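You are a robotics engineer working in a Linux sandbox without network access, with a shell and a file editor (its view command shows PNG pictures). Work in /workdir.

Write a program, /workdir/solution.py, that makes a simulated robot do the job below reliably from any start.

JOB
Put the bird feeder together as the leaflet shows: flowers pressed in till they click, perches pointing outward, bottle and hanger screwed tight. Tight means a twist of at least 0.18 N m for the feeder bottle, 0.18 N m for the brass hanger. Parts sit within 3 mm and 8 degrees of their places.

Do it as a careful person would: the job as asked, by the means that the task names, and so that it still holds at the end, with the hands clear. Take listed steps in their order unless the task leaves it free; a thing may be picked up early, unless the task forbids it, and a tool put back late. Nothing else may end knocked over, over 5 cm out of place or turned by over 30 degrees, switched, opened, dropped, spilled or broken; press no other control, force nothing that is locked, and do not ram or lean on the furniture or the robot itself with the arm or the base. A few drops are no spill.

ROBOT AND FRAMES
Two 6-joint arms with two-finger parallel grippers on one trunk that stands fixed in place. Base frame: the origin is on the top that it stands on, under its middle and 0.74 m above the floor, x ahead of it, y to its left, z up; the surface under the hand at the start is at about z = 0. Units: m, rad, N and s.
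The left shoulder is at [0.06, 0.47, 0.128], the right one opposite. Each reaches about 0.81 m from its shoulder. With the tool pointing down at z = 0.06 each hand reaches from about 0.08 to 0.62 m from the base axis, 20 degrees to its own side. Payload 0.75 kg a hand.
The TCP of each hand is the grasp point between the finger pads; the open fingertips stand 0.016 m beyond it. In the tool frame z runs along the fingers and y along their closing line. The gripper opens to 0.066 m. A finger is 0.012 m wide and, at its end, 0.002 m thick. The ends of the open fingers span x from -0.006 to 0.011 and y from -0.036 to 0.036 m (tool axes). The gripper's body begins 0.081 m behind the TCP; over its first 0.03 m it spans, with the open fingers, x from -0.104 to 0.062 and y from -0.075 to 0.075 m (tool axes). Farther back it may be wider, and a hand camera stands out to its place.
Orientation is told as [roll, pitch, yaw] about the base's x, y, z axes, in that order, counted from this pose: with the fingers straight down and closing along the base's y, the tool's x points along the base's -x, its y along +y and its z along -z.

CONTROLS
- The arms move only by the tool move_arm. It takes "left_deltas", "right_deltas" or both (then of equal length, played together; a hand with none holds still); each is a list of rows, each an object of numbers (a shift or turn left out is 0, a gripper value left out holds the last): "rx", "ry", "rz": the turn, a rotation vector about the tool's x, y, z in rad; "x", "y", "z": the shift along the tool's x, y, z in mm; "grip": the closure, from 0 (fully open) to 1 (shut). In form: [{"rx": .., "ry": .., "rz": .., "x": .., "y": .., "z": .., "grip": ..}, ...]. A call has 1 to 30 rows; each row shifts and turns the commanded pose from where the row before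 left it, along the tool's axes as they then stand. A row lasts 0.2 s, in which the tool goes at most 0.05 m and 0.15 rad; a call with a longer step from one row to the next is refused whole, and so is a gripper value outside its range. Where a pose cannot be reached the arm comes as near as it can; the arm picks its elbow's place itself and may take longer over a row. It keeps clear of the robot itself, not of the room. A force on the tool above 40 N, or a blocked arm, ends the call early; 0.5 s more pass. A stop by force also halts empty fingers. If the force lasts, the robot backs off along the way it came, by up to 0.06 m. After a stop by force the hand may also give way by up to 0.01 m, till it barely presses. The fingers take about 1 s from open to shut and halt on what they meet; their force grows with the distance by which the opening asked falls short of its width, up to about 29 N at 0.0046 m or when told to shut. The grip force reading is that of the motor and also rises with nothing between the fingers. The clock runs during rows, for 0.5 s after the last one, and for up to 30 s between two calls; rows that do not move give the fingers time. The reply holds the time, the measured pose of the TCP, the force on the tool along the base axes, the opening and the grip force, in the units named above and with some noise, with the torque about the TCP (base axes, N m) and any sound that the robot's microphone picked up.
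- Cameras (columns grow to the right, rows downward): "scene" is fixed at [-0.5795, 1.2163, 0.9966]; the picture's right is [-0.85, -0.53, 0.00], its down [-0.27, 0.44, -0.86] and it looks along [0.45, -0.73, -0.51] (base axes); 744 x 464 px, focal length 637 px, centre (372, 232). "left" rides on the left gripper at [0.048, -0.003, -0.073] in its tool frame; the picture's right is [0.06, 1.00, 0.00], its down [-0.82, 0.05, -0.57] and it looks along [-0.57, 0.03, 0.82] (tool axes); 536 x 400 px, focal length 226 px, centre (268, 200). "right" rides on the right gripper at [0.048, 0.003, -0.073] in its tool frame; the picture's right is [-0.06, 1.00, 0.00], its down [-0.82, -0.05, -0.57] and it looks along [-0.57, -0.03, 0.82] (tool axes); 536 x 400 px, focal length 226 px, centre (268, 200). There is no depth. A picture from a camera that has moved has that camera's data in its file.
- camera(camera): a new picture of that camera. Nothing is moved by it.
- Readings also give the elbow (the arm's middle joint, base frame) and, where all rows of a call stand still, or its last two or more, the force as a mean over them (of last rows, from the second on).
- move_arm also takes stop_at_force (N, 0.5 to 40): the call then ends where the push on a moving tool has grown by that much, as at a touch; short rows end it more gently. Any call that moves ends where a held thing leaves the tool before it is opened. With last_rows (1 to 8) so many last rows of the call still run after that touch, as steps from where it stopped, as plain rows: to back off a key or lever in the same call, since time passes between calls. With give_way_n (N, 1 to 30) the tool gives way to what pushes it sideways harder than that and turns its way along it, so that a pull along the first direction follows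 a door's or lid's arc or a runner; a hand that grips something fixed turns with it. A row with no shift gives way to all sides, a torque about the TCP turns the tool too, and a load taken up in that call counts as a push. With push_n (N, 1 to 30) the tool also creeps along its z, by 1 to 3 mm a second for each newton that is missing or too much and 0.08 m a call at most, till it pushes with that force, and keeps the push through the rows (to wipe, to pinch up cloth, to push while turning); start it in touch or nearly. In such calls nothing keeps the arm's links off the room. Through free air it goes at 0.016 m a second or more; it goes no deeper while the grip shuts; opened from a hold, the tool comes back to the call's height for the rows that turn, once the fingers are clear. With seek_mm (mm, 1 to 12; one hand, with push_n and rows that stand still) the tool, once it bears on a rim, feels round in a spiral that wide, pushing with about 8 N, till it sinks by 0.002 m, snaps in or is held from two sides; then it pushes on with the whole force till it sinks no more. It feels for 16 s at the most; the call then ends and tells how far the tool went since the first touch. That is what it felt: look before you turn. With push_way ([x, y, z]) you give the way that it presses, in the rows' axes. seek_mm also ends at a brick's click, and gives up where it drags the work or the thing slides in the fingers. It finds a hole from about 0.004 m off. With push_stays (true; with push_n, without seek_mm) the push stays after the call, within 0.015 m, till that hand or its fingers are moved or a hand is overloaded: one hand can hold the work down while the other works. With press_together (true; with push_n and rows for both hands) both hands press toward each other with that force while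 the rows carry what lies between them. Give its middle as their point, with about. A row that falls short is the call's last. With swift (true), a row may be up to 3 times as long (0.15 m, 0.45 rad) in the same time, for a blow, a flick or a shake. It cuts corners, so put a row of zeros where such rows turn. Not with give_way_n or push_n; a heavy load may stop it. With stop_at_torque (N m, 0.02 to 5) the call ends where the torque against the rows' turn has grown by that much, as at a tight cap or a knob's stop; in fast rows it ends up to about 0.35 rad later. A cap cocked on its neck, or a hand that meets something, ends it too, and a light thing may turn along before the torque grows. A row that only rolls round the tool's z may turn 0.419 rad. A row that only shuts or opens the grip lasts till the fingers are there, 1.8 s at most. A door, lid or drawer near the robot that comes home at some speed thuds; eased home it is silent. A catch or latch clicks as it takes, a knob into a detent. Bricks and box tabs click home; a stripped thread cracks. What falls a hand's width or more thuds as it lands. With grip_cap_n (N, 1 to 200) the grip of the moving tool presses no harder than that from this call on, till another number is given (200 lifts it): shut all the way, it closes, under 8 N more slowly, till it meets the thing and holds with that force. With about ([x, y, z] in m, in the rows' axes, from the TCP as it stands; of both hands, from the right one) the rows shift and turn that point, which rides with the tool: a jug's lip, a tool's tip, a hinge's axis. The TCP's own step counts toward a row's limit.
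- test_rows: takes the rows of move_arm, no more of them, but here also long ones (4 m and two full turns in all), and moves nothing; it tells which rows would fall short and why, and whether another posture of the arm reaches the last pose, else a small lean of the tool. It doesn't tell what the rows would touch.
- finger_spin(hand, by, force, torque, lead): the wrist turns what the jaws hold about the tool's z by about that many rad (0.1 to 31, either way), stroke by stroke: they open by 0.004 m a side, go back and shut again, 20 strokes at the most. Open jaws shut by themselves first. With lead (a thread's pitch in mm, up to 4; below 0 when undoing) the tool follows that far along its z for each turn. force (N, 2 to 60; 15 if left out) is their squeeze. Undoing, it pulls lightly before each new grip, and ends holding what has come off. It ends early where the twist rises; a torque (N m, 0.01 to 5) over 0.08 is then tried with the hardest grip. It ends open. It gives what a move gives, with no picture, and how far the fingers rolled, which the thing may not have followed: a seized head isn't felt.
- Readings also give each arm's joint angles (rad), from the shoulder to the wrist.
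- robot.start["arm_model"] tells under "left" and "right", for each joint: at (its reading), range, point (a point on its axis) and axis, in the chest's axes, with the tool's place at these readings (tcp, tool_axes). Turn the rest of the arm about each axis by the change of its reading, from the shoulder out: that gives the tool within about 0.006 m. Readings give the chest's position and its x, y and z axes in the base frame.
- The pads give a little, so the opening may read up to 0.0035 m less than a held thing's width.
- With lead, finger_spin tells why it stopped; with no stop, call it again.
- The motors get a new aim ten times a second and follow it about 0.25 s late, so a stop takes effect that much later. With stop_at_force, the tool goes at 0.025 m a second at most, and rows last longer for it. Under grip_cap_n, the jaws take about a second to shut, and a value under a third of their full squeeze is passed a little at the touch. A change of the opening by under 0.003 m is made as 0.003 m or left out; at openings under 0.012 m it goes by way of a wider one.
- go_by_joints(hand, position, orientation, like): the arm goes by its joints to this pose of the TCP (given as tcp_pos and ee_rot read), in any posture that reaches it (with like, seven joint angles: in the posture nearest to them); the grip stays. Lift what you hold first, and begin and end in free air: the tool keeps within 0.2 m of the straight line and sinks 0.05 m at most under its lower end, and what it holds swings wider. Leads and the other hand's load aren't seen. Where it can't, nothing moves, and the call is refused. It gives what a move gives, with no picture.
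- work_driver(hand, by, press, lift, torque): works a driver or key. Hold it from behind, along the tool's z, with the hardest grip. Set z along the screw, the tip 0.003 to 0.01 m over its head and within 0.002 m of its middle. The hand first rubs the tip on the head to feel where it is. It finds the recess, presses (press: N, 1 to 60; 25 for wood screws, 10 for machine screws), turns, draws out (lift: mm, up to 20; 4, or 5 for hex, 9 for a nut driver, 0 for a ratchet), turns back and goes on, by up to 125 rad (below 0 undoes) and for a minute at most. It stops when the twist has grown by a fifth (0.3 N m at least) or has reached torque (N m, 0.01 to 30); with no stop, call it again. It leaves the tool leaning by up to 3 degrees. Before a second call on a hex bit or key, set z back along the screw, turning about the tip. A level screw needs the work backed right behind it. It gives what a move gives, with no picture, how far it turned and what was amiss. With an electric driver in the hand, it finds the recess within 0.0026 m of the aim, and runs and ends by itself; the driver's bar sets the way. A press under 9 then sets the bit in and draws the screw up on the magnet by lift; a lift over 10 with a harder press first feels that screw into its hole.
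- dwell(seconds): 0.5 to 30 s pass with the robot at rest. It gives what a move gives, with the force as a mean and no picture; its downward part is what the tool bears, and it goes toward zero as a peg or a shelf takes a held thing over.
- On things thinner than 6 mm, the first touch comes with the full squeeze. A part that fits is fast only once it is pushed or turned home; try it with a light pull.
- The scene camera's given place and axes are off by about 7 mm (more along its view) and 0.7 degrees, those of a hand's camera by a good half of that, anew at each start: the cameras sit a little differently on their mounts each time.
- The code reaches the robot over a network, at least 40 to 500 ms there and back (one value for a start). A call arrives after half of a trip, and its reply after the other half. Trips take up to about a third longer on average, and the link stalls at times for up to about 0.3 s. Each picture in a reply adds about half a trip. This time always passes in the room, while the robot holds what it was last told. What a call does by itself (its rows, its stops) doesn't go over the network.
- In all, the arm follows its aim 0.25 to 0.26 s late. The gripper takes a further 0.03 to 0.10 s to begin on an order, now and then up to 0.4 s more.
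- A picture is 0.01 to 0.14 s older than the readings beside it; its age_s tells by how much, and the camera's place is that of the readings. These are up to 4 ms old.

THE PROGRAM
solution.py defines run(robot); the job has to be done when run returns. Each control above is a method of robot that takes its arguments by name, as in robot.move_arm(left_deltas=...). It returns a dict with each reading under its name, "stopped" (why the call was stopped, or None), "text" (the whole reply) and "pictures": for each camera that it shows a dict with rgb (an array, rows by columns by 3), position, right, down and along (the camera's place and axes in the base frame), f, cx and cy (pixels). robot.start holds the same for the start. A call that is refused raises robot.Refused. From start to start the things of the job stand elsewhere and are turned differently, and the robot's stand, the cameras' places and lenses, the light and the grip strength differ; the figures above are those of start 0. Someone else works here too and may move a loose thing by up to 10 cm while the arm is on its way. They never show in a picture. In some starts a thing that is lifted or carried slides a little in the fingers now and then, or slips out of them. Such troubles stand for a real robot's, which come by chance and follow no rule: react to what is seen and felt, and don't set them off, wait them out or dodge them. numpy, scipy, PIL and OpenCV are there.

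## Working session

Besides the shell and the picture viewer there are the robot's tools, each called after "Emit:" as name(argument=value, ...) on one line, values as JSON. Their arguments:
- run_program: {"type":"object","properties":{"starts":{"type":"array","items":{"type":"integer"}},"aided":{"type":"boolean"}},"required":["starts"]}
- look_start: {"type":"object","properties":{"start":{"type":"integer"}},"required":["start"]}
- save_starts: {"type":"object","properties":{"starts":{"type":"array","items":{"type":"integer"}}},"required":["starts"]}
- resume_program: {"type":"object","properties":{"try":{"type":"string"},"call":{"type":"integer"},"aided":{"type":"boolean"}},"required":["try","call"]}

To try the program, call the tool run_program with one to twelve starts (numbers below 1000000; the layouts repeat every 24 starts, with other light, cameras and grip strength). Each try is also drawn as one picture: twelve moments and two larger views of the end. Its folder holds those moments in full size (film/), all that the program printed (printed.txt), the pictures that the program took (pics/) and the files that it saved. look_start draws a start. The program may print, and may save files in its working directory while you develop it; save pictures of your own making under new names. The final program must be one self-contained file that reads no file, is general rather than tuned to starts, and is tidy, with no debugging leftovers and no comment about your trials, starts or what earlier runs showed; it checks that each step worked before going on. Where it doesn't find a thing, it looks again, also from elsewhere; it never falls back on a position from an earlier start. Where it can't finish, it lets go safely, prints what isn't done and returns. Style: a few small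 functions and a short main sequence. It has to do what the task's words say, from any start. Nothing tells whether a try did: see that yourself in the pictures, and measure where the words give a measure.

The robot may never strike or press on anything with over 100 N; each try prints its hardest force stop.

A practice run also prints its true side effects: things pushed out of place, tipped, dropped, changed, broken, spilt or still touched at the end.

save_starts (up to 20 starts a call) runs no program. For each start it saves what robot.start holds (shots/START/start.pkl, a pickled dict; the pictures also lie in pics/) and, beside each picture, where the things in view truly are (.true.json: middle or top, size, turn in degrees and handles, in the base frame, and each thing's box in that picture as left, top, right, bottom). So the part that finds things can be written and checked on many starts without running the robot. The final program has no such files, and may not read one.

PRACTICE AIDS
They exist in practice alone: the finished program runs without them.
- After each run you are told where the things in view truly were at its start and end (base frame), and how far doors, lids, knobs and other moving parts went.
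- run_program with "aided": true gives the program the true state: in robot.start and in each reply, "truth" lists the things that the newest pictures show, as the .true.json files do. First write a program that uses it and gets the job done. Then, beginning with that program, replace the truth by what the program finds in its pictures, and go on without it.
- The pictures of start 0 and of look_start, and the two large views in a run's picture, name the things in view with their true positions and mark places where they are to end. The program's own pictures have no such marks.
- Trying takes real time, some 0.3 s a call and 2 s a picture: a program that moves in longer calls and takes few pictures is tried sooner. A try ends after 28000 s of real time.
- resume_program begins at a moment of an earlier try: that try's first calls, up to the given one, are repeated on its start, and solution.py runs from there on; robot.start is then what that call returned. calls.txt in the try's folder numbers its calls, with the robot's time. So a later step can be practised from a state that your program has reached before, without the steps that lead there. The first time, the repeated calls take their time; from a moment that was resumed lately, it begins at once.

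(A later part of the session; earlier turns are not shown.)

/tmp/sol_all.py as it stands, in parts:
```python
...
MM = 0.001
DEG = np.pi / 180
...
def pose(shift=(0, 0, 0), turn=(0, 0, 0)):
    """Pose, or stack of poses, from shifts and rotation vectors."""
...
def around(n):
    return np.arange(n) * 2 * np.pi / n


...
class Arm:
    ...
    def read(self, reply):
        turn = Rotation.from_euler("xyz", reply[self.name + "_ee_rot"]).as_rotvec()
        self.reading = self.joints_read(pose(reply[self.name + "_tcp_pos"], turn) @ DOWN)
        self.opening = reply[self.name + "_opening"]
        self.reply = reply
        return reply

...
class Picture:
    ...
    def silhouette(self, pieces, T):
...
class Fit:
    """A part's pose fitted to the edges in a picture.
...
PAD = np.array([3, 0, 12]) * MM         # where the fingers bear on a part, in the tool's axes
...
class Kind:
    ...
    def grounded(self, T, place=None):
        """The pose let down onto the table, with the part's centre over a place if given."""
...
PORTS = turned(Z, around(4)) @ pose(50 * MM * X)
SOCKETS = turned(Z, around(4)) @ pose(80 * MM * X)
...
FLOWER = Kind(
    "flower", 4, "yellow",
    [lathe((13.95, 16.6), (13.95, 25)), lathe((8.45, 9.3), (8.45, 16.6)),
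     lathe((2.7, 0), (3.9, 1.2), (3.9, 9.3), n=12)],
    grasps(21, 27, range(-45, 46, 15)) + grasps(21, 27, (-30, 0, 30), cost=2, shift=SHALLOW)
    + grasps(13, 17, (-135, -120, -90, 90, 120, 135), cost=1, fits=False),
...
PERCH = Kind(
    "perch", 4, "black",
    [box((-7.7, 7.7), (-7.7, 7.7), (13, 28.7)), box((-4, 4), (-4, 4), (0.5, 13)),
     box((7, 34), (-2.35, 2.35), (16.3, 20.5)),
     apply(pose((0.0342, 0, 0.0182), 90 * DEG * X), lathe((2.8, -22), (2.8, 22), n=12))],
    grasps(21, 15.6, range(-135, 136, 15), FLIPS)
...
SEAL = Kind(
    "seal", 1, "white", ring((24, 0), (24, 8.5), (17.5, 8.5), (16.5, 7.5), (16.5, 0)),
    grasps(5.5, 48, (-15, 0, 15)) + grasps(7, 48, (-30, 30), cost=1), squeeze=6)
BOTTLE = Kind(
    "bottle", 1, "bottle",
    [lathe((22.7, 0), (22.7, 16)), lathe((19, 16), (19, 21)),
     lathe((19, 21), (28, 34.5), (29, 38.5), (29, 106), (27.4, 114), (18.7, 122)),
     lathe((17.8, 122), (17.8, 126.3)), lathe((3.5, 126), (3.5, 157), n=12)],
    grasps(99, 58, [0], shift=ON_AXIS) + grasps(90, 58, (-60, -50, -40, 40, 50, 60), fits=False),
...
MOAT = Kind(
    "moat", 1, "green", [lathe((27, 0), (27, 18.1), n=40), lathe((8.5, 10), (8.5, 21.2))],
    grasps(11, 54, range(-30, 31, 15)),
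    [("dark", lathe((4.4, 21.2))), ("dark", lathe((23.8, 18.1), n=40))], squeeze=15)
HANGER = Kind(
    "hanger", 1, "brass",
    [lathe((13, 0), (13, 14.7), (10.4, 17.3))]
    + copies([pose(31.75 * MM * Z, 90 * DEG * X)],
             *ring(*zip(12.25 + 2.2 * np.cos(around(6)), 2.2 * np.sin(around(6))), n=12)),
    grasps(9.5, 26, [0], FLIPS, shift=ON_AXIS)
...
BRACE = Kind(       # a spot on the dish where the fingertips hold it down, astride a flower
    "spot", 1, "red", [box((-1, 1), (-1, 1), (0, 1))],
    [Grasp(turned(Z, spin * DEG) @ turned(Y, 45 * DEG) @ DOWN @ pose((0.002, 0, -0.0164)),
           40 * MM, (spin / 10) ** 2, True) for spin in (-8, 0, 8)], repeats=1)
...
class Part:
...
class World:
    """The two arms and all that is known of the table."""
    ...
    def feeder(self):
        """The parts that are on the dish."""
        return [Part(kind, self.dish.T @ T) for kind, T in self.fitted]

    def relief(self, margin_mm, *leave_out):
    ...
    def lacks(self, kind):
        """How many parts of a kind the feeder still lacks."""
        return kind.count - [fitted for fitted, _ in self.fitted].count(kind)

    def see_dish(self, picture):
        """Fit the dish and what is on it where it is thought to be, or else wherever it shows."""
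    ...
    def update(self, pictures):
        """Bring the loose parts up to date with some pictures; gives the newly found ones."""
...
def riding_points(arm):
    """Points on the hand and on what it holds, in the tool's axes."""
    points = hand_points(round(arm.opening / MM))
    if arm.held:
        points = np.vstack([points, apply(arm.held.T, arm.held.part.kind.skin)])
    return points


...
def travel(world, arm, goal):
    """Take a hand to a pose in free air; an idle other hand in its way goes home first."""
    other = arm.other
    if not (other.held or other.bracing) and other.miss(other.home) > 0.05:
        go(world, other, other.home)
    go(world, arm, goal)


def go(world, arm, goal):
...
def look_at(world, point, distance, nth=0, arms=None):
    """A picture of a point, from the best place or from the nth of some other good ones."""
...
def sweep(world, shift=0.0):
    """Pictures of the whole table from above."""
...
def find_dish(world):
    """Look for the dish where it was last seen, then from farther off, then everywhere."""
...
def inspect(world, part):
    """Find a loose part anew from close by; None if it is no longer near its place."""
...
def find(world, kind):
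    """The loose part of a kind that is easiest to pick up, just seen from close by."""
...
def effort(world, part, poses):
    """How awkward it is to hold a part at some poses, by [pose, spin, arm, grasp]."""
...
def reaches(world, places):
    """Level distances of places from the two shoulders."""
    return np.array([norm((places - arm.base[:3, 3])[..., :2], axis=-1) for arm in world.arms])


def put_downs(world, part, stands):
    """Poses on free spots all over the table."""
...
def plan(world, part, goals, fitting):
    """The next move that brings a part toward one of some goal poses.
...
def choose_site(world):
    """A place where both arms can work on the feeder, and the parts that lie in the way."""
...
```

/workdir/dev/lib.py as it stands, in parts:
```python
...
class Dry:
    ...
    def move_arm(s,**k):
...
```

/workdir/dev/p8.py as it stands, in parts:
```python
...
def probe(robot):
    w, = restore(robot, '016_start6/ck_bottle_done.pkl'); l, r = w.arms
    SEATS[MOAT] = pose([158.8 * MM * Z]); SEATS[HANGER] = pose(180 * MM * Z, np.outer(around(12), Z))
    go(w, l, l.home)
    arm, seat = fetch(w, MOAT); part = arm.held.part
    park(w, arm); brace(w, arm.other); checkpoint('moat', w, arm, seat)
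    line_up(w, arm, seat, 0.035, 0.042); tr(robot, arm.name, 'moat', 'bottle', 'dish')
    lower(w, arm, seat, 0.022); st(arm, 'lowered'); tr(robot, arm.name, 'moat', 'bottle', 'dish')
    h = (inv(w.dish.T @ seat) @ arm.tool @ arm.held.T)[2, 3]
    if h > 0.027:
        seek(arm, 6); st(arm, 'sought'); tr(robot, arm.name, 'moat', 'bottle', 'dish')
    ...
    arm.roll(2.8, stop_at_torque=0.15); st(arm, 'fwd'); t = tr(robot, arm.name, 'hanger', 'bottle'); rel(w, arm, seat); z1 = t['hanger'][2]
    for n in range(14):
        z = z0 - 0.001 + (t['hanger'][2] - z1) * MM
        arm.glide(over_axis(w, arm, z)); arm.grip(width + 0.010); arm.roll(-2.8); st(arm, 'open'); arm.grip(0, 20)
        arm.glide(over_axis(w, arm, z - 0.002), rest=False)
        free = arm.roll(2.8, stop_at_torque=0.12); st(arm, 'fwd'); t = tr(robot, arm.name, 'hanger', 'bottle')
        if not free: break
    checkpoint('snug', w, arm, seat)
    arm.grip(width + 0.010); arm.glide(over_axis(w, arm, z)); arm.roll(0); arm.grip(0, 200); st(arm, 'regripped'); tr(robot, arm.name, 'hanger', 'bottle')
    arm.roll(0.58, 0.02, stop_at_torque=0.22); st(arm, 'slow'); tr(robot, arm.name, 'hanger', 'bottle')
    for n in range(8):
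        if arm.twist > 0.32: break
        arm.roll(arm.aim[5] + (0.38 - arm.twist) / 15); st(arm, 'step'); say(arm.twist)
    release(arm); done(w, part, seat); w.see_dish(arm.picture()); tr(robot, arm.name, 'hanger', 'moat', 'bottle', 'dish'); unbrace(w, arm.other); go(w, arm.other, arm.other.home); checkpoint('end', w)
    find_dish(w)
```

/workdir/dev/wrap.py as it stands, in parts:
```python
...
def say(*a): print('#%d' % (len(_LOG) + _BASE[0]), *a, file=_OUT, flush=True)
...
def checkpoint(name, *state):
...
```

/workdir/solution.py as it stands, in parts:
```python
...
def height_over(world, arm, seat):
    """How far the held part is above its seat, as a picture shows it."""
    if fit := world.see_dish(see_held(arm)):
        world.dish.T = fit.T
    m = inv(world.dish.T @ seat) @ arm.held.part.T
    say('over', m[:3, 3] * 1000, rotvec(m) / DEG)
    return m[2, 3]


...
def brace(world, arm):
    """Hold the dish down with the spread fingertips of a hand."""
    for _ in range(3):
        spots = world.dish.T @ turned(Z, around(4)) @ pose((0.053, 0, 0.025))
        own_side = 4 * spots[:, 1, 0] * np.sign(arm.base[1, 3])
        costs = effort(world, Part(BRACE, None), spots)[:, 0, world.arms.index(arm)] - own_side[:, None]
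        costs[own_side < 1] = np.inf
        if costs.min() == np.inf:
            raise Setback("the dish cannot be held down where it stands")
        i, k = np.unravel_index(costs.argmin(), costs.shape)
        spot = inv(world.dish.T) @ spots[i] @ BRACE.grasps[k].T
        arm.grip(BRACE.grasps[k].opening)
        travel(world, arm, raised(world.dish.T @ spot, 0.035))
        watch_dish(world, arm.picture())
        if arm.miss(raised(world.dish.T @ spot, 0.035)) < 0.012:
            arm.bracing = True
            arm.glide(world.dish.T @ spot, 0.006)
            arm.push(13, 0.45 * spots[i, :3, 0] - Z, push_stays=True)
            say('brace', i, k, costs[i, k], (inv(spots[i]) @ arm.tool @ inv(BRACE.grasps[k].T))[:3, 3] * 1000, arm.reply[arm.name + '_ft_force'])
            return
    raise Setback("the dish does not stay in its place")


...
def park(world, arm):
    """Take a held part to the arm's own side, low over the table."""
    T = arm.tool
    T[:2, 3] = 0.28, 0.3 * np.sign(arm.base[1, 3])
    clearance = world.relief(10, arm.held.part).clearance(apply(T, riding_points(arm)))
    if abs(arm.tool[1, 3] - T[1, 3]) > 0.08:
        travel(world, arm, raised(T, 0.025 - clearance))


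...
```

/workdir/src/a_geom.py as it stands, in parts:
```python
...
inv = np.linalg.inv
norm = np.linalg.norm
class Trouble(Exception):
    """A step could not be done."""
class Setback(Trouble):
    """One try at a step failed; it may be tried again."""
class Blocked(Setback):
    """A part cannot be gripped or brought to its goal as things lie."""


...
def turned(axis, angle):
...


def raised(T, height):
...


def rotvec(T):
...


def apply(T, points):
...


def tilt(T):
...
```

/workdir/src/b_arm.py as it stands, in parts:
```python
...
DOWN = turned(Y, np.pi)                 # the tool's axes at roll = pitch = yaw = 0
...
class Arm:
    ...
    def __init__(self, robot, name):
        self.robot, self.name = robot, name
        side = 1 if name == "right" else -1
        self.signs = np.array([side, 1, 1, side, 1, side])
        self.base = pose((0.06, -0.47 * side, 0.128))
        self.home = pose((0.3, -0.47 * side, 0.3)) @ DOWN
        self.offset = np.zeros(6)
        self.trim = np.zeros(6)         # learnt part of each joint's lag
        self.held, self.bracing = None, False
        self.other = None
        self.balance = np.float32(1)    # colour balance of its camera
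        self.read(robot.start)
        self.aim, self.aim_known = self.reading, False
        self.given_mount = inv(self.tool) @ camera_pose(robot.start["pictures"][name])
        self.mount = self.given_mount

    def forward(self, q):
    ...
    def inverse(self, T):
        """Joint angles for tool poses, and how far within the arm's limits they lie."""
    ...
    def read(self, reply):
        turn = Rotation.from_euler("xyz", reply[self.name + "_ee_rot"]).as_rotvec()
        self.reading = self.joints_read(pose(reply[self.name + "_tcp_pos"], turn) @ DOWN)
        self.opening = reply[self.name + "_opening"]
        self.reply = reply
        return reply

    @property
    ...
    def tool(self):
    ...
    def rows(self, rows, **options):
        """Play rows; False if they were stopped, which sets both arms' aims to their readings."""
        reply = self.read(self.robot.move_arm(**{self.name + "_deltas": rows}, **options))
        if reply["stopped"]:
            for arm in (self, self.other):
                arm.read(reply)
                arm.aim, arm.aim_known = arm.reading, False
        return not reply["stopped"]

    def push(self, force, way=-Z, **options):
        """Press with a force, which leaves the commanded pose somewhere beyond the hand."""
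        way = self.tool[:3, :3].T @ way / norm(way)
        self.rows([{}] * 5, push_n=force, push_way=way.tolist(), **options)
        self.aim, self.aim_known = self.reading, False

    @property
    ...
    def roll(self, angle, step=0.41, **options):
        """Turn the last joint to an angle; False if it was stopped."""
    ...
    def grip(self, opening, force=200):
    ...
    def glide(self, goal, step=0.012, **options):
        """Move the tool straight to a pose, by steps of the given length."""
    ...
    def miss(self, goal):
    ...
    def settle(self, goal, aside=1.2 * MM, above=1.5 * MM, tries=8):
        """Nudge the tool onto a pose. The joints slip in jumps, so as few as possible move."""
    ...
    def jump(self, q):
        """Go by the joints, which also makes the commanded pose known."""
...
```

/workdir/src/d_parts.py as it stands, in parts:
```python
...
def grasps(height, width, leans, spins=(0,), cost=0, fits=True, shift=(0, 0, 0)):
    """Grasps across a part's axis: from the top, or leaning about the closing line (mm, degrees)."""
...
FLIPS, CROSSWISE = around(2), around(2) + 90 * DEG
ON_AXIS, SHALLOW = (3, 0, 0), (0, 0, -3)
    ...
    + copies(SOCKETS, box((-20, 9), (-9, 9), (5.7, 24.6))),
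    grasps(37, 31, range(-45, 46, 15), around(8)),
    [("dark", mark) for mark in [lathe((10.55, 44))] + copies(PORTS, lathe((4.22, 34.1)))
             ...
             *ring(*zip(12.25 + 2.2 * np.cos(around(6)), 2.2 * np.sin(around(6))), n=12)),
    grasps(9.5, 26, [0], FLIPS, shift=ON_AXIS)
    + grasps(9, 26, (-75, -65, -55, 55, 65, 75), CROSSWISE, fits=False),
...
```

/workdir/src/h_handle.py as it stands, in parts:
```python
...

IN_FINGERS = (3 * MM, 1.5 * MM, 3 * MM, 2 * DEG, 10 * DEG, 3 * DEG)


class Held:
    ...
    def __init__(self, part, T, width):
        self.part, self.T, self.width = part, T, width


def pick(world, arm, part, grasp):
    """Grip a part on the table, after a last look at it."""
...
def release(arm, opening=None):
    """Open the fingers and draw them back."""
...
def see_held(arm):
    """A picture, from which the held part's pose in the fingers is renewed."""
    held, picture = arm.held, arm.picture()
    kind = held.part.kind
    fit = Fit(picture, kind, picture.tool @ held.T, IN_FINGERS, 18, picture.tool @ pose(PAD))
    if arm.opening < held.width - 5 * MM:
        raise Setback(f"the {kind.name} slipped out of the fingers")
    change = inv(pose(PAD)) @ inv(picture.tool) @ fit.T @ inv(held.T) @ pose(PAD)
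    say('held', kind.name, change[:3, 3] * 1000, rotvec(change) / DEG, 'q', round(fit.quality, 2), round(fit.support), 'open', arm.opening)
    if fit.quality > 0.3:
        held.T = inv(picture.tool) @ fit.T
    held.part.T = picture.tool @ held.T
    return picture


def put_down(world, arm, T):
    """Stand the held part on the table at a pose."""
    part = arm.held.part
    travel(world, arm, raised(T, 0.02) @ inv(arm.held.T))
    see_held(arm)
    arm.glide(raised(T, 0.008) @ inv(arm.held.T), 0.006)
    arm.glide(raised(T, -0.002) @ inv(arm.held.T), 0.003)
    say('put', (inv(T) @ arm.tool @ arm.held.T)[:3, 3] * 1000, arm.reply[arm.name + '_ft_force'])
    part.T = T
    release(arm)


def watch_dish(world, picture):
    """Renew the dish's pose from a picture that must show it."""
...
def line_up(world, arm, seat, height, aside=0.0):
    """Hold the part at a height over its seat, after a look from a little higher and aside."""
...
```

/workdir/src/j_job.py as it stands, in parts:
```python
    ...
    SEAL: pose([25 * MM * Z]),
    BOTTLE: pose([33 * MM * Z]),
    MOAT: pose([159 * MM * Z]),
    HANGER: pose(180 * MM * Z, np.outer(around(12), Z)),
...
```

```bash
cd /workdir && python - <<'E'
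import re
def sub(f,a,b):
    s=open(f).read(); assert s.count(a)==1,(f,a,s.count(a)); open(f,'w').write(s.replace(a,b))
sub('src/d_parts.py',"grasps(37, 31, range(-45, 46, 15), around(8)),","grasps(37, 31, range(-45, 46, 15), around(4))\n    + grasps(37, 31, (-15, 0, 15), around(4) + 45 * DEG),")
sub('src/d_parts.py',"grasps(9.5, 26, [0], FLIPS, shift=ON_AXIS)","grasps(8, 26, [0], FLIPS, shift=ON_AXIS)")
sub('src/j_job.py',"pose([33 * MM * Z])","pose([32.5 * MM * Z])")
sub('src/j_job.py',"pose([159 * MM * Z])","pose([158.8 * MM * Z])")
s=open('dev/plantest.py').read(); s=re.sub(r'SEATS=\{.*\}\n','',s,1); open('dev/plantest.py','w').write(s)
E
ls /tmp/loose*.pkl /tmp/cal*.pkl | wc -l; cd dev; (timeout 560 python plantest.py $(seq 0 11) > /tmp/pt_a.txt 2>&1 &) ; timeout 560 python plantest.py $(seq 12 23) > /tmp/pt_b.txt 2>&1; sleep 5; cat /tmp/pt_a.txt /tmp/pt_b.txt | grep -v "flower.* t0 .* [0-3] \[\|perch.* [0-3] \[\|seal.* 0 \[\|moat.* 0 \[" | cut -c1-130
```

```text
19
== 0 [ 0.389 -0.031  0.024] [ 0.23 -0.01  0.  ] ['flower', 'flower', 'perch']
  flower [249.  -0.] t1 left tilt 14 -> 15 0 [325. 130.   0.] t1 cpu 0.9
  perch [170. -99.] t26 right tilt 11 -> 11 9 [ 162. -160.    2.] t26 cpu 1.1
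  dish [389. -31.] t0 right tilt 15 -> 15 10 [230. -10.   0.] t0 cpu 0.2
  flower [325. 130.] t1 left tilt 15 -> 15 1 [273.  15.  26.] t0 cpu 0.3
  bottle [409. 362.] t89 left tilt 29 -> 60 None [415. 355.   0.] t0 cpu 0.7
  hanger [ 488. -236.] t107 right tilt 32 -> 47 None [ 495. -239.    6.] t28 cpu 0.8
Traceback (most recent call last):
  File "/workdir/dev/plantest.py", line 12, in <module>
    w,P=prepared(s); w.update(P); pickle.dump([(p.kind.name,p.T,p.support) for p in w.loose],open(f'/tmp/loose{s}.pkl','wb'))
        ~~~~~~~~^^^
  File "/workdir/dev/lib.py", line 69, in prepared
    w,P=pictures_of(f'008_start{s}',24); c,T,w.leaflet,w.holders=pickle.load(open(f'/tmp/cal{s}.pkl','rb')); w.dish=S.Part(S.DISH,
        ~~~~~~~~~~~^^^^^^^^^^^^^^^^^^^^
  File "/workdir/dev/lib.py", line 59, in pictures_of
    r=Replay(run); w=S.World(r); P=[]
  File "/workdir/dev/lib.py", line 27, in __init__
    def __init__(s,run): s.start,s.L=load(run); s.i=0
                                     ~~~~^^^^^
  File "/workdir/dev/lib.py", line 23, in load
    st,L=pickle.load(open(f'/workdir/runs/{run}/rec.pkl','rb')); return unpack(st),[(n,k,unpack(d)) for n,k,d in L]
                     ~~~~^^^^^^^^^^^^^^^^^^^^^^^^^^^^^^^^^^^^^
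FileNotFoundError: [Errno 2] No such file or directory: '/workdir/runs/008_start1/rec.pkl'
== 12 [0.325 0.049 0.025] [0.26 0.02 0.  ] []
  dish [325.  49.] t0 left tilt 15 -> 15 7 [260.  20.   0.] t0 cpu 0.3
  flower [418. 264.] t57 left tilt 29 -> 30 2 [303.  45.  26.] t0 cpu 0.3
  bottle [362. 467.] t90 left tilt 40 -> 50 None [355. 460.   0.] t0 cpu 0.9
  hanger [ 237. -431.] t108 right tilt 43 -> 50 None [ 97. -55.   3.] t15 cpu 1.0
== 13 [ 0.333 -0.093  0.025] [ 0.26 -0.04  0.  ] []
  dish [333. -93.] t0 right tilt 15 -> 15 2 [260. -40.   0.] t0 cpu 0.2
  flower [266. 195.] t180 left tilt 45 -> 50 None [261. 196.  13.] t85 cpu 3.1
  perch [ 533. -293.] t26 right tilt 19 -> 19 None [ 500. -273.    1.] t26 cpu 1.6
  bottle [553. 191.] t89 left tilt 39 -> 50 None [ 430. -110.    0.] t0 cpu 0.5
  hanger [ 408. -460.] t108 right tilt 43 -> 50 None [ 415. -476.    3.] t15 cpu 0.7
Traceback (most recent call last):
  File "/workdir/dev/plantest.py", line 12, in <module>
    w,P=prepared(s); w.update(P); pickle.dump([(p.kind.name,p.T,p.support) for p in w.loose],open(f'/tmp/loose{s}.pkl','wb'))
        ~~~~~~~~^^^
  File "/workdir/dev/lib.py", line 69, in prepared
    w,P=pictures_of(f'008_start{s}',24); c,T,w.leaflet,w.holders=pickle.load(open(f'/tmp/cal{s}.pkl','rb')); w.dish=S.Part(S.DISH,
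        ~~~~~~~~~~~^^^^^^^^^^^^^^^^^^^^
  File "/workdir/dev/lib.py", line 59, in pictures_of
    r=Replay(run); w=S.World(r); P=[]
  File "/workdir/dev/lib.py", line 27, in __init__
    def __init__(s,run): s.start,s.L=load(run); s.i=0
                                     ~~~~^^^^^
  File "/workdir/dev/lib.py", line 23, in load
    st,L=pickle.load(open(f'/workdir/runs/{run}/rec.pkl','rb')); return unpack(st),[(n,k,unpack(d)) for n,k,d in L]
                     ~~~~^^^^^^^^^^^^^^^^^^^^^^^^^^^^^^^^^^^^^
FileNotFoundError: [Errno 2] No such file or directory: '/workdir/runs/008_start14/rec.pkl'<stdin>:8: DeprecationWarning: 'count' is passed as positional argument
```

```bash
cd /workdir/dev; ls -d ../runs/008* | sed 's/.*start//' | tr '\n' ' '; A=$(ls -d ../runs/008* | sed 's/.*start//' | head -6); B=$(ls -d ../runs/008* | sed 's/.*start//' | tail -n +7); (for s in $A; do python plantest.py $s 2>&1 | tail -30; done > /tmp/pt_a.txt &) ; for s in $B; do python plantest.py $s 2>&1 | tail -30; done > /tmp/pt_b.txt; sleep 15; cat /tmp/pt_a.txt /tmp/pt_b.txt | grep -v "flower.* t0 .* [0-3] \[\|perch.* [0-3] \[\|seal.* 0 \[\|moat.* 0 \[\|^ *File\|~~" | cut -c1-130
```

```text
0 11 12 13 15 20 22 3 4 5 8 9 == 0 [ 0.389 -0.031  0.024] [ 0.23 -0.01  0.  ] ['flower', 'flower', 'perch']
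  flower [249.  -0.] t1 left tilt 14 -> 15 0 [325. 130.   0.] t1 cpu 0.9
  perch [170. -99.] t26 right tilt 11 -> 11 9 [ 162. -160.    2.] t26 cpu 0.9
  dish [389. -31.] t0 right tilt 15 -> 15 10 [230. -10.   0.] t0 cpu 0.2
  flower [325. 130.] t1 left tilt 15 -> 15 1 [273.  15.  26.] t0 cpu 0.3
  bottle [409. 362.] t89 left tilt 29 -> 60 None [415. 355.   0.] t0 cpu 0.7
  hanger [ 488. -236.] t107 right tilt 32 -> 47 None [ 495. -239.    6.] t28 cpu 0.8
== 11 [0.406 0.063 0.024] [0.2  0.05 0.  ] []
  dish [406.  63.] t0 left tilt 15 -> 15 7 [200.  50.   0.] t0 cpu 0.2
  flower [130. 346.] t57 left tilt 42 -> 15 3 [175.  93.  26.] t0 cpu 0.3
  there is no way to move the bottle [490. 252.  28.] t90 inf 0.2449597894168264
  hanger [ 155. -198.] t108 right tilt 43 -> 50 None [ 95. -98.   3.] t15 cpu 0.8
== 12 [0.325 0.049 0.025] [0.26 0.02 0.  ] []
  dish [325.  49.] t0 left tilt 15 -> 15 7 [260.  20.   0.] t0 cpu 0.2
  flower [418. 264.] t57 left tilt 29 -> 30 2 [303.  45.  26.] t0 cpu 0.3
  bottle [362. 467.] t90 left tilt 40 -> 50 None [355. 460.   0.] t0 cpu 0.7
  hanger [ 237. -431.] t108 right tilt 43 -> 50 None [ 97. -55.   3.] t15 cpu 0.8
== 13 [ 0.333 -0.093  0.025] [ 0.26 -0.04  0.  ] []
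  dish [333. -93.] t0 right tilt 15 -> 15 2 [260. -40.   0.] t0 cpu 0.2
  flower [266. 195.] t180 left tilt 45 -> 50 None [261. 196.  13.] t85 cpu 2.4
  perch [ 533. -293.] t26 right tilt 19 -> 19 None [ 500. -273.    1.] t26 cpu 1.7
  bottle [553. 191.] t89 left tilt 39 -> 50 None [ 430. -110.    0.] t0 cpu 0.7
  hanger [ 408. -460.] t108 right tilt 43 -> 50 None [ 415. -476.    3.] t15 cpu 0.8
== 15 [ 0.401 -0.003  0.024] [ 0.23 -0.01  0.  ] []
  dish [401.  -3.] t0 right tilt 15 -> 15 10 [230. -10.   0.] t0 cpu 0.2
  flower [446. 182.] t57 left tilt 17 -> 45 1 [273.  15.  26.] t0 cpu 0.4
  bottle [452. 394.] t90 left tilt 30 -> 60 None [445. 400.   0.] t0 cpu 0.7
  there is no way to move the hanger [ 252. -441.   10.] t108 inf 0.7631358764496458
== 20 [ 0.483 -0.003  0.024] [ 0.23 -0.05  0.  ] ['flower']
  dish [483.  -3.] t0 right tilt 45 -> 45 5 [230. -50.   0.] t0 cpu 0.1
  there is no way to move the perch [ 356. -298.   12.] t166 inf 0.13771441431840348
  bottle [463. 317.] t89 left tilt 39 -> 50 None [ 115. -215.    0.] t0 cpu 0.7
  hanger [ 346. -420.] t108 right tilt 43 -> 50 None [ 340. -431.    3.] t15 cpu 0.5
Traceback (most recent call last):
== 3 [ 0.158 -0.132  0.025] [ 0.23 -0.06  0.  ] ['flower']
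  dish [ 158. -132.] t0 right tilt 15 -> 15 1 [230. -60.   0.] t0 cpu 0.2
  flower [226. 201.] t57 left tilt 27 -> 30 0 [273. -35.  26.] t0 cpu 0.3
  seal [542.  52.] t1 left tilt 16 -> 15 None [460. 145.   0.] t0 cpu 0.5
  bottle [254. 322.] t90 left tilt 40 -> 50 None [ 100. -185.    0.] t0 cpu 0.5
  hanger [ 133. -290.] t108 right tilt 43 -> 50 None [  94. -185.    3.] t15 cpu 0.5
== 4 [ 0.311 -0.005  0.022] [ 0.23 -0.01  0.  ] []
  dish [311.  -5.] t0 right tilt 15 -> 15 8 [230. -10.   0.] t0 cpu 0.2
  flower [485. 156.] t1 left tilt 15 -> 15 2 [255.  33.  26.] t0 cpu 0.3
  flower [440. 192.] t180 left tilt 45 -> 50 None [439. 179.  13.] t85 cpu 2.6
  flower [539. 377.] t180 left tilt 45 -> 50 None [496. 381.  13.] t85 cpu 2.4
  perch [ 341. -332.] t90 right tilt 39 -> 59 None [ 323. -375.    1.] t26 cpu 1.8
  there is no way to move the perch [ 273. -146.   23.] t90 inf 0.13705659275192206
  perch [ 140. -280.] t90 right tilt 15 -> 15 None [  85. -140.    8.] t90 cpu 1.7
  bottle [261. 458.] t91 left tilt 34 -> 60 None [265. 460.   0.] t0 cpu 0.7
  there is no way to move the hanger [ 202. -447.    9.] t108 inf 0.763135876449646
== 5 [0.458 0.106 0.023] [0.22 0.06 0.  ] ['flower']
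  dish [458. 106.] t0 left tilt 15 -> 15 5 [220.  60.   0.] t0 cpu 0.2
  perch [ 205. -152.] t91 right tilt 40 -> 59 None [ 100. -235.    1.] t26 cpu 1.1
  bottle [465. 492.] t90 left tilt 30 -> 60 None [460. 490.   0.] t0 cpu 0.5
  hanger [ 334. -382.] t109 right tilt 44 -> 50 None [ 103. -145.    3.] t15 cpu 0.6
Traceback (most recent call last):
== 9 [0.441 0.111 0.023] [0.3  0.09 0.  ] ['flower']
  dish [441. 111.] t0 left tilt 15 -> 15 4 [300.  90.   0.] t0 cpu 0.2
  perch [390. -87.] t2 right tilt 16 -> 11 None [ 450. -123.    1.] t26 cpu 1.7
  bottle [ 61. 248.] t90 left tilt 40 -> 50 None [100. 250.   0.] t0 cpu 0.7
  hanger [ 185. -206.] t108 right tilt 43 -> 50 None [  95. -113.    3.] t15 cpu 0.8
```

```bash
cd /workdir && ls runs/008_start22 runs/008_start8; tail -3 runs/008_start22/printed.txt runs/008_start8/printed.txt runs/008_start22/out.txt runs/008_start8/out.txt; tail -3 runs/008_start8/calls.txt; free -g; python - <<'E'
def sub(f,a,b):
    s=open(f).read(); assert s.count(a)==1,(f,a,s.count(a)); open(f,'w').write(s.replace(a,b))
sub('src/a_geom.py','''    """A part cannot be gripped or brought to its goal as things lie."""
''','''    """A part cannot be gripped or brought to its goal as things lie."""
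''')
sub('src/b_arm.py','''        self.held, self.bracing = None, False
''','''        self.held, self.bracing, self.heard = None, False, ""
''')
sub('src/b_arm.py','''        """Play rows; False if they were stopped, which sets both arms' aims to their readings."""
        reply = self.read(self.robot.move_arm(**{self.name + "_deltas": rows}, **options))
        if reply["stopped"]:
            for arm in (self, self.other):
                arm.read(reply)
                arm.aim, arm.aim_known = arm.reading, False
        return not reply["stopped"]

    def push(self, force, way=-Z, **options):
        """Press with a force, which leaves the commanded pose somewhere beyond the hand."""
        way = self.tool[:3, :3].T @ way / norm(way)
        self.rows([{}] * 5, push_n=force, push_way=way.tolist(), **options)
        self.aim, self.aim_known = self.reading, False
''','''        """Play rows; False if they were stopped, after which neither arm's aim is known."""
        reply = self.robot.move_arm(**{self.name + "_deltas": rows}, **options)
        self.heard += reply.get("heard") or ""
        for arm in (self, self.other):
            arm.read(reply)
            if reply["stopped"]:
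                arm.aim, arm.aim_known = arm.reading, False
        if self.held and self.opening < self.held.width - 5 * MM:
            part = self.held.part
            part.T, part.support = part.kind.grounded(self.tool @ self.held.T), 0
            self.held = None
            raise Setback(f"the {part.kind.name} slipped out of the fingers")
        return not reply["stopped"]

    def push(self, force, way=-Z, rows=5, **options):
        """Press with a force, which leaves the aim somewhere beyond the hand."""
        way = self.tool[:3, :3].T @ way / norm(way)
        self.aim_known = False
        self.rows([{}] * rows, push_n=force, push_way=way.tolist(), **options)
        self.aim = self.reading
''')
sub('src/b_arm.py','''        self.reply = reply
        return reply
''','''        self.reply = reply
''')
sub('src/h_handle.py','''IN_FINGERS = (3 * MM, 1.5 * MM, 3 * MM, 2 * DEG, 10 * DEG, 3 * DEG)
''','''SLID = (0.7 * MM, 1.5 * MM, 3 * MM, 0.5 * DEG, 0.5 * DEG, 3 * DEG)
SWUNG = (3 * MM, 1.5 * MM, 3 * MM, 2 * DEG, 10 * DEG, 3 * DEG)
''')
sub('src/h_handle.py','''        self.part, self.T, self.width = part, T, width
''','''        self.part, self.T, self.width = part, T, width
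        self.origin = part.T
''')
sub('src/h_handle.py','''    fit = Fit(picture, kind, picture.tool @ held.T, IN_FINGERS, 18, picture.tool @ pose(PAD))
    if arm.opening < held.width - 5 * MM:
        raise Setback(f"the {kind.name} slipped out of the fingers")
''','''    slid, swung = (Fit(picture, kind, picture.tool @ held.T, spread, 18, picture.tool @ pose(PAD))
                   for spread in (SLID, SWUNG))
    fit = swung if swung.support > 1.13 * slid.support else slid
''')
sub('src/h_handle.py',"round(fit.support), 'open', arm.opening)\n    if fit.quality > 0.3","round(slid.support), round(swung.support), 'open', arm.opening)\n    if fit.quality > 0.3")
E
cat > src/i_fit.py <<'E'
# ---------------------------------------------------------------- putting parts on the dish

STROKE = 2.8            # the wrist rolls between plus and minus this angle
TIGHT = 0.32            # the twist to reach: 0.18 N m, the wrist's own friction and a margin
SEATED = (1.5 * MM, 1.5 * MM, 4 * MM, 2 * DEG, 2 * DEG, 4 * DEG)


def lower(world, arm, seat, height):
    arm.glide(world.dish.T @ raised(seat, height) @ inv(arm.held.T), 0.002)
    say('lower', height, (inv(world.dish.T @ seat) @ arm.tool @ arm.held.T)[:3, 3] * 1000, arm.reply[arm.name + '_ft_force'])


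def height_over(world, arm, seat):
    """How far the held part is above its seat, as a picture shows it."""
    if fit := world.see_dish(see_held(arm)):
        world.dish.T = fit.T
    m = inv(world.dish.T @ seat) @ arm.held.part.T
    say('over', m[:3, 3] * 1000, rotvec(m) / DEG, fit and round(fit.quality, 2))
    return (inv(world.dish.T @ seat) @ arm.held.part.T)[2, 3]


def press_in(world, arm, seat):
    """Press the held flower into its port till it clicks."""
    for _ in range(4):
        line_up(world, arm, seat, 0.014)
        arm.heard = ""
        lower(world, arm, seat, 0.004)
        arm.push(25, seek_mm=4)
        if not arm.heard and height_over(world, arm, seat) < 0.007:
            arm.push(30, rows=8)
        if "snap" in arm.heard or height_over(world, arm, seat) < 0.003:
            return
        arm.glide(raised(arm.tool, 0.012))
    raise Setback("the flower does not click in")


def set_in(world, arm, seat, rim, force, aside=0.0):
    """Set the held part into or over its mate, whose rim it meets at a height above its seat."""
    for _ in range(4):
        line_up(world, arm, seat, rim + 0.005, aside)
        lower(world, arm, seat, rim - 0.006)
        arm.push(force, rows=int(rim / 0.003) + 4)
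        height = height_over(world, arm, seat)
        if height > 0.005:
            arm.push(force, seek_mm=4)
            height = height_over(world, arm, seat)
        if height < 0.005:
            return
        arm.glide(raised(arm.tool, 0.012))
    raise Setback(f"the {arm.held.part.kind.name} does not go down to its seat")


def over_axis(world, arm, height):
    """The upright tool pose at a height on the feeder's axis, with the wrist rolled as it is."""
    q = arm.inverse(world.dish.T @ pose(height * Z) @ DOWN)[0]
    return arm.forward(np.r_[q[:5], arm.q[5]])


def stroke(world, arm):
    """Turn the gripped part forward, bearing down on it lightly; False if it resists."""
    height = (inv(world.dish.T) @ arm.tool)[2, 3]
    arm.glide(over_axis(world, arm, height - 0.003), rest=False)
    free = arm.roll(STROKE, stop_at_torque=0.12)
    st(arm, 'stroke')
    return free and arm.twist < 0.16


def start_thread(world, arm, seat, squeeze, aside):
    """Set the held part on its thread and give it a first turn."""
    for _ in range(3):
        line_up(world, arm, seat, 0.015, aside)
        arm.grip(0, squeeze)
        lower(world, arm, seat, 0.005)
        arm.roll(-STROKE)
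        before = height_over(world, arm, seat)
        if stroke(world, arm) and height_over(world, arm, seat) < max(before - 0.001, 0.008):
            return
        arm.roll(-STROKE)
        arm.grip(0)
        arm.glide(raised(arm.tool, 0.012))
    raise Setback(f"the thread of the {arm.held.part.kind.name} does not take")


def regrip(world, arm, height, opening, squeeze):
    """Let go of the part on the feeder's axis, roll back and grip it again at a height."""
    arm.grip(opening)
    if arm.other.reply[arm.other.name + "_ft_force"][2] < 6:
        hold_down(world, arm.other)
    if fit := world.see_dish(arm.picture()):
        say('dish', (inv(world.dish.T) @ fit.T)[:3, 3] * 1000, rotvec(inv(world.dish.T) @ fit.T) / DEG, round(fit.quality, 2), round(fit.support))
        world.dish.T = fit.T
    goal = over_axis(world, arm, height)
    if not arm.aim_known:
        arm.jump(arm.inverse(goal)[0])
    arm.glide(goal)
    arm.settle(goal, tries=3)
    say('regrip miss', (inv(goal) @ arm.tool)[:3, 3] * 1000)
    arm.roll(-STROKE)
    arm.grip(0, squeeze)
    st(arm, 'regripped')


def tighten(arm):
    """Turn on by small steps with the hardest grip; True once the twist shows the part tight."""
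    arm.grip(0)
    for step in range(8):
        say('twist', round(arm.twist, 3), round(arm.reading[5], 3))
        if arm.twist > TIGHT:
            return True
        arm.roll(arm.aim[5] + (TIGHT + 0.06 - arm.twist) * (0.07 + 0.02 * step))
    return False


def screw_on(world, arm, seat, squeeze, aside=0.0):
    """Screw the held part down to its seat, stroke by stroke, and tighten it."""
    start_thread(world, arm, seat, squeeze, aside)
    part, arm.held = arm.held.part, None
    grasp = part.kind.grasps[0]
    for turns in range(1, 9):
        still_to_go = max(0.010 - 0.0035 * turns, 0.001)
        part.T = world.dish.T @ raised(seat, still_to_go)
        regrip(world, arm, (seat @ grasp.T)[2, 3] + still_to_go, grasp.opening, squeeze)
        if abs(arm.opening - grasp.width) > 0.005:
            continue
        if not stroke(world, arm) and tighten(arm):
            return
    release(arm)
    raise Trouble(f"the {part.kind.name} does not get tight")


def hold_down(world, arm):
    outward = (arm.tool - world.dish.T)[:3, 3] * (1, 1, 0)
    arm.push(13, 0.45 * outward / norm(outward) - Z, push_stays=True)


def brace(world, arm):
    """Hold the dish down with the spread fingertips of a hand."""
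    for _ in range(3):
        spots = world.dish.T @ turned(Z, around(4)) @ pose((0.053, 0, 0.025))
        own_side = 4 * spots[:, 1, 0] * np.sign(arm.base[1, 3])
        costs = effort(world, Part(BRACE, None), spots)[:, 0, world.arms.index(arm)] - own_side[:, None]
        costs[own_side < 1] = np.inf
        if costs.min() == np.inf:
            raise Setback("the dish cannot be held down where it stands")
        i, k = np.unravel_index(costs.argmin(), costs.shape)
        spot = inv(world.dish.T) @ spots[i] @ BRACE.grasps[k].T
        arm.grip(BRACE.grasps[k].opening)
        travel(world, arm, raised(world.dish.T @ spot, 0.035))
        watch_dish(world, arm.picture())
        if arm.miss(raised(world.dish.T @ spot, 0.035)) < 0.012:
            arm.bracing = True
            arm.glide(world.dish.T @ spot, 0.006)
            hold_down(world, arm)
            say('brace', i, k, costs[i, k], (inv(spots[i]) @ arm.tool @ inv(BRACE.grasps[k].T))[:3, 3] * 1000, arm.reply[arm.name + '_ft_force'])
            return
    raise Setback("the dish does not stay in its place")


def unbrace(world):
    """If a hand holds the dish down, send the other one home and then lift it."""
    for arm in world.arms:
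        if arm.bracing:
            go(world, arm.other, arm.other.home)
            arm.jump(arm.inverse(raised(arm.tool, 0.03))[0])
            arm.bracing = False


def park(world, arm):
    """Take a held part to the arm's own side, low over the table."""
    T = arm.tool
    T[:2, 3] = 0.28, 0.3 * np.sign(arm.base[1, 3])
    clearance = world.relief(10, arm.held.part).clearance(apply(T, riding_points(arm)))
    if abs(arm.tool[1, 3] - T[1, 3]) > 0.08:
        travel(world, arm, raised(T, 0.025 - clearance))
    see_held(arm)


def in_place(world, picture, kind, seat):
    """Whether a picture shows a fitted part on its seat; None if it does not tell."""
    dish = world.see_dish(picture)
    if not dish:
        return None
    world.dish.T, T = dish.T, dish.T @ seat
    fit = Fit(picture, kind, T, SEATED, 8, T)
    inside = picture.silhouette(kind.pieces, T) > picture.hidden
    say('in place', kind.name, (inv(T) @ fit.T)[:3, 3] * 1000, rotvec(inv(T) @ fit.T) / DEG, round(fit.quality, 2), round(fit.support), 'colour', inside.any() and picture.colour(kind.colour)[inside].mean().round(2), 'dish', round(dish.quality, 2))
    if fit.quality > 0.35:
        return bool(norm((fit.T - T)[:3, 3]) < 4 * MM)
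    return False if inside.any() and picture.colour(kind.colour)[inside].mean() < 0.25 else None


def confirm(world, arm, part, seat):
    """Count a released part as fitted, unless pictures from several sides speak against it."""
    world.loose.remove(part)
    world.fitted.append((part.kind, seat))
    verdicts = [in_place(world, arm.picture(), part.kind, seat)]
    unbrace(world)
    for nth in range(3):
        if not any(verdicts):
            picture = look_at(world, apply(world.dish.T @ seat, part.kind.centre), 0.2, nth)
            verdicts.append(in_place(world, picture, part.kind, seat))
    if not any(verdicts) and verdicts.count(False) >= 2:
        world.fitted.pop()
        world.loose.append(Part(part.kind, world.dish.T @ seat))
        raise Setback(f"the {part.kind.name} did not stay in its place")


E
cat > src/j_job.py <<'E'
# ---------------------------------------------------------------- the job

SEATS = {       # in the leaflet's order
    FLOWER: raised(PORTS, 26.2 * MM),
    PERCH: raised(SOCKETS, 11.6 * MM),
    SEAL: pose([25 * MM * Z]),
    BOTTLE: pose([32.5 * MM * Z]),
    MOAT: pose([158.8 * MM * Z]),
    HANGER: pose(180 * MM * Z, np.outer(around(12), Z)),
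}
FASTEN = {
    FLOWER: press_in,
    PERCH: functools.partial(set_in, rim=0.013, force=10),
    SEAL: functools.partial(set_in, rim=0.019, force=3),
    BOTTLE: functools.partial(screw_on, squeeze=11),
    MOAT: functools.partial(set_in, rim=0.031, force=5, aside=0.042),
    HANGER: functools.partial(screw_on, squeeze=20, aside=0.03),
}


def move(world, part, goals):
    """Move a part on the table toward one of some poses."""
    arm, grasp, T, _ = plan(world, part, goals, False)
    say('move', part.kind.name, part.place * 1000, arm.name, '->', T[:3, 3] * 1000)
    pick(world, arm, part, grasp)
    put_down(world, arm, T)


def put_aside(world, part):
    if part := inspect(world, part):
        move(world, part, put_downs(world, part, [part.T]))


def position_dish(world):
    """Bring the dish to where both arms can work on it, clearing that place first."""
    for _ in range(10):
        world.site, in_the_way = choose_site(world)
        say('site', world.site * 1000, [p.kind.name for p in in_the_way])
        if in_the_way:
            put_aside(world, in_the_way[0])
            continue
        world.update([find_dish(world)])
        if norm((world.dish.place - world.site)[:2]) < 0.01:
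            return
        move(world, world.dish, pose(world.site) @ turned(Z, around(12)))
    raise Setback("the dish could not be brought within reach")


def fetch(world, kind):
    """Take a part of a kind in a grip that serves to fit it; gives the arm and the seat."""
    taken = [T[:3, 3] for fitted, T in world.fitted if fitted is kind]
    seats = np.array([T for T in SEATS[kind] if all(norm(T[:3, 3] - place) > 0.01 for place in taken)])
    for _ in range(6):
        part = find(world, kind)
        arm, grasp, T, final = plan(world, part, world.dish.T @ seats, True)
        say('plan', kind.name, part.place * 1000, round(tilt(part.T) / DEG), arm.name, 'tilts', round(180 - tilt(part.T @ grasp.T) / DEG), round(180 - tilt(T @ grasp.T) / DEG), final, T[:3, 3] * 1000)
        pick(world, arm, part, grasp)
        if final is not None:
            return arm, inv(world.dish.T) @ T
        put_down(world, arm, T)
    raise Setback(f"the {kind.name} could not be got into the right grip")


def mount(world, kind):
    """Add one part of a kind to the feeder."""
    place = world.dish.place
    astray = norm((place - world.site)[:2]) > 0.025 or reaches(world, place).min() > 0.502
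    if astray and world.lacks(BOTTLE):
        position_dish(world)
    arm, seat = fetch(world, kind)
    part = arm.held.part
    if kind in (BOTTLE, MOAT, HANGER):
        park(world, arm)
        brace(world, arm.other)
    FASTEN[kind](world, arm, seat)
    release(arm)
    confirm(world, arm, part, seat)


def free_hands(world):
    """Leave the dish alone, and put what is held back where it was taken from."""
    unbrace(world)
    for arm in world.arms:
        if arm.held:
            put_down(world, arm, arm.held.origin)


def recover(world):
    """Free the hands, and find the dish and any part that has got lost."""
    free_hands(world)
    find_dish(world)
    for part in [part for part in world.loose if not part.support]:
        if not inspect(world, part):
            world.update(sweep(world))


def persist(world, step, *args):
    """Do a step, with some more tries after setbacks."""
    for tries in range(7):
        try:
            if tries:
                recover(world)
            return step(world, *args)
        except Setback as setback:
            print("Setback:", setback)
            say('SETBACK', setback)
    raise Trouble("there were too many setbacks")


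def withdraw(world):
    """Let go safely and take both hands clear."""
    for _ in range(3):
        try:
            free_hands(world)
            for arm in sorted(world.arms, key=lambda arm: arm.miss(arm.home), reverse=True):
                go(world, arm, arm.home)
            return
        except (Trouble, world.robot.Refused) as trouble:
            print("While withdrawing:", trouble)


def run(robot):
    world = World(robot)
    try:
        persist(world, survey)
        persist(world, position_dish)
        for kind in SEATS:
            while world.lacks(kind):
                checkpoint(kind.name + str(kind.count - world.lacks(kind)), world)
                persist(world, mount, kind)
        print("The feeder is put together.")
    except (Trouble, robot.Refused) as trouble:
        lacking = [f"{world.lacks(kind)} x {kind.name}" for kind in SEATS if world.lacks(kind)]
        print(f"Stopped, as {trouble}. Not fitted: {', '.join(lacking)}.")
        say('TROUBLE', trouble)
    withdraw(world)
E
cat >> dev/wrap.py <<'E'
def st(arm, tag):
    say(tag, arm.tool[:3, 3] * 1000, 'q5', round(arm.reading[5], 3), 'F', arm.reply[arm.name + '_ft_force'], 'twist', round(arm.twist, 3), 'open', arm.opening, arm.reply[arm.name + '_grasp_force'], 'brace', arm.reply[arm.other.name + '_ft_force'])
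E
grep -n "IN_FINGERS\|self.read(" src/*.py
```

```text
runs/008_start22:
calls.txt
film
film.png
out.txt
pics
printed.txt
solution.py

runs/008_start8:
calls.txt
film
film.png
out.txt
pics
printed.txt
rec.pkl
solution.py
47 100.2 s camera
48 105.5 s move_arm
49 105.7 s camera
               total        used        free      shared  buff/cache   available
Mem:               3           0           3           0           0           3
Swap:              0           0           0
src/b_arm.py:55:        self.read(robot.start)
src/b_arm.py:204:            self.read(self.robot.go_by_joints(tail: option used in invalid context -- 3
```

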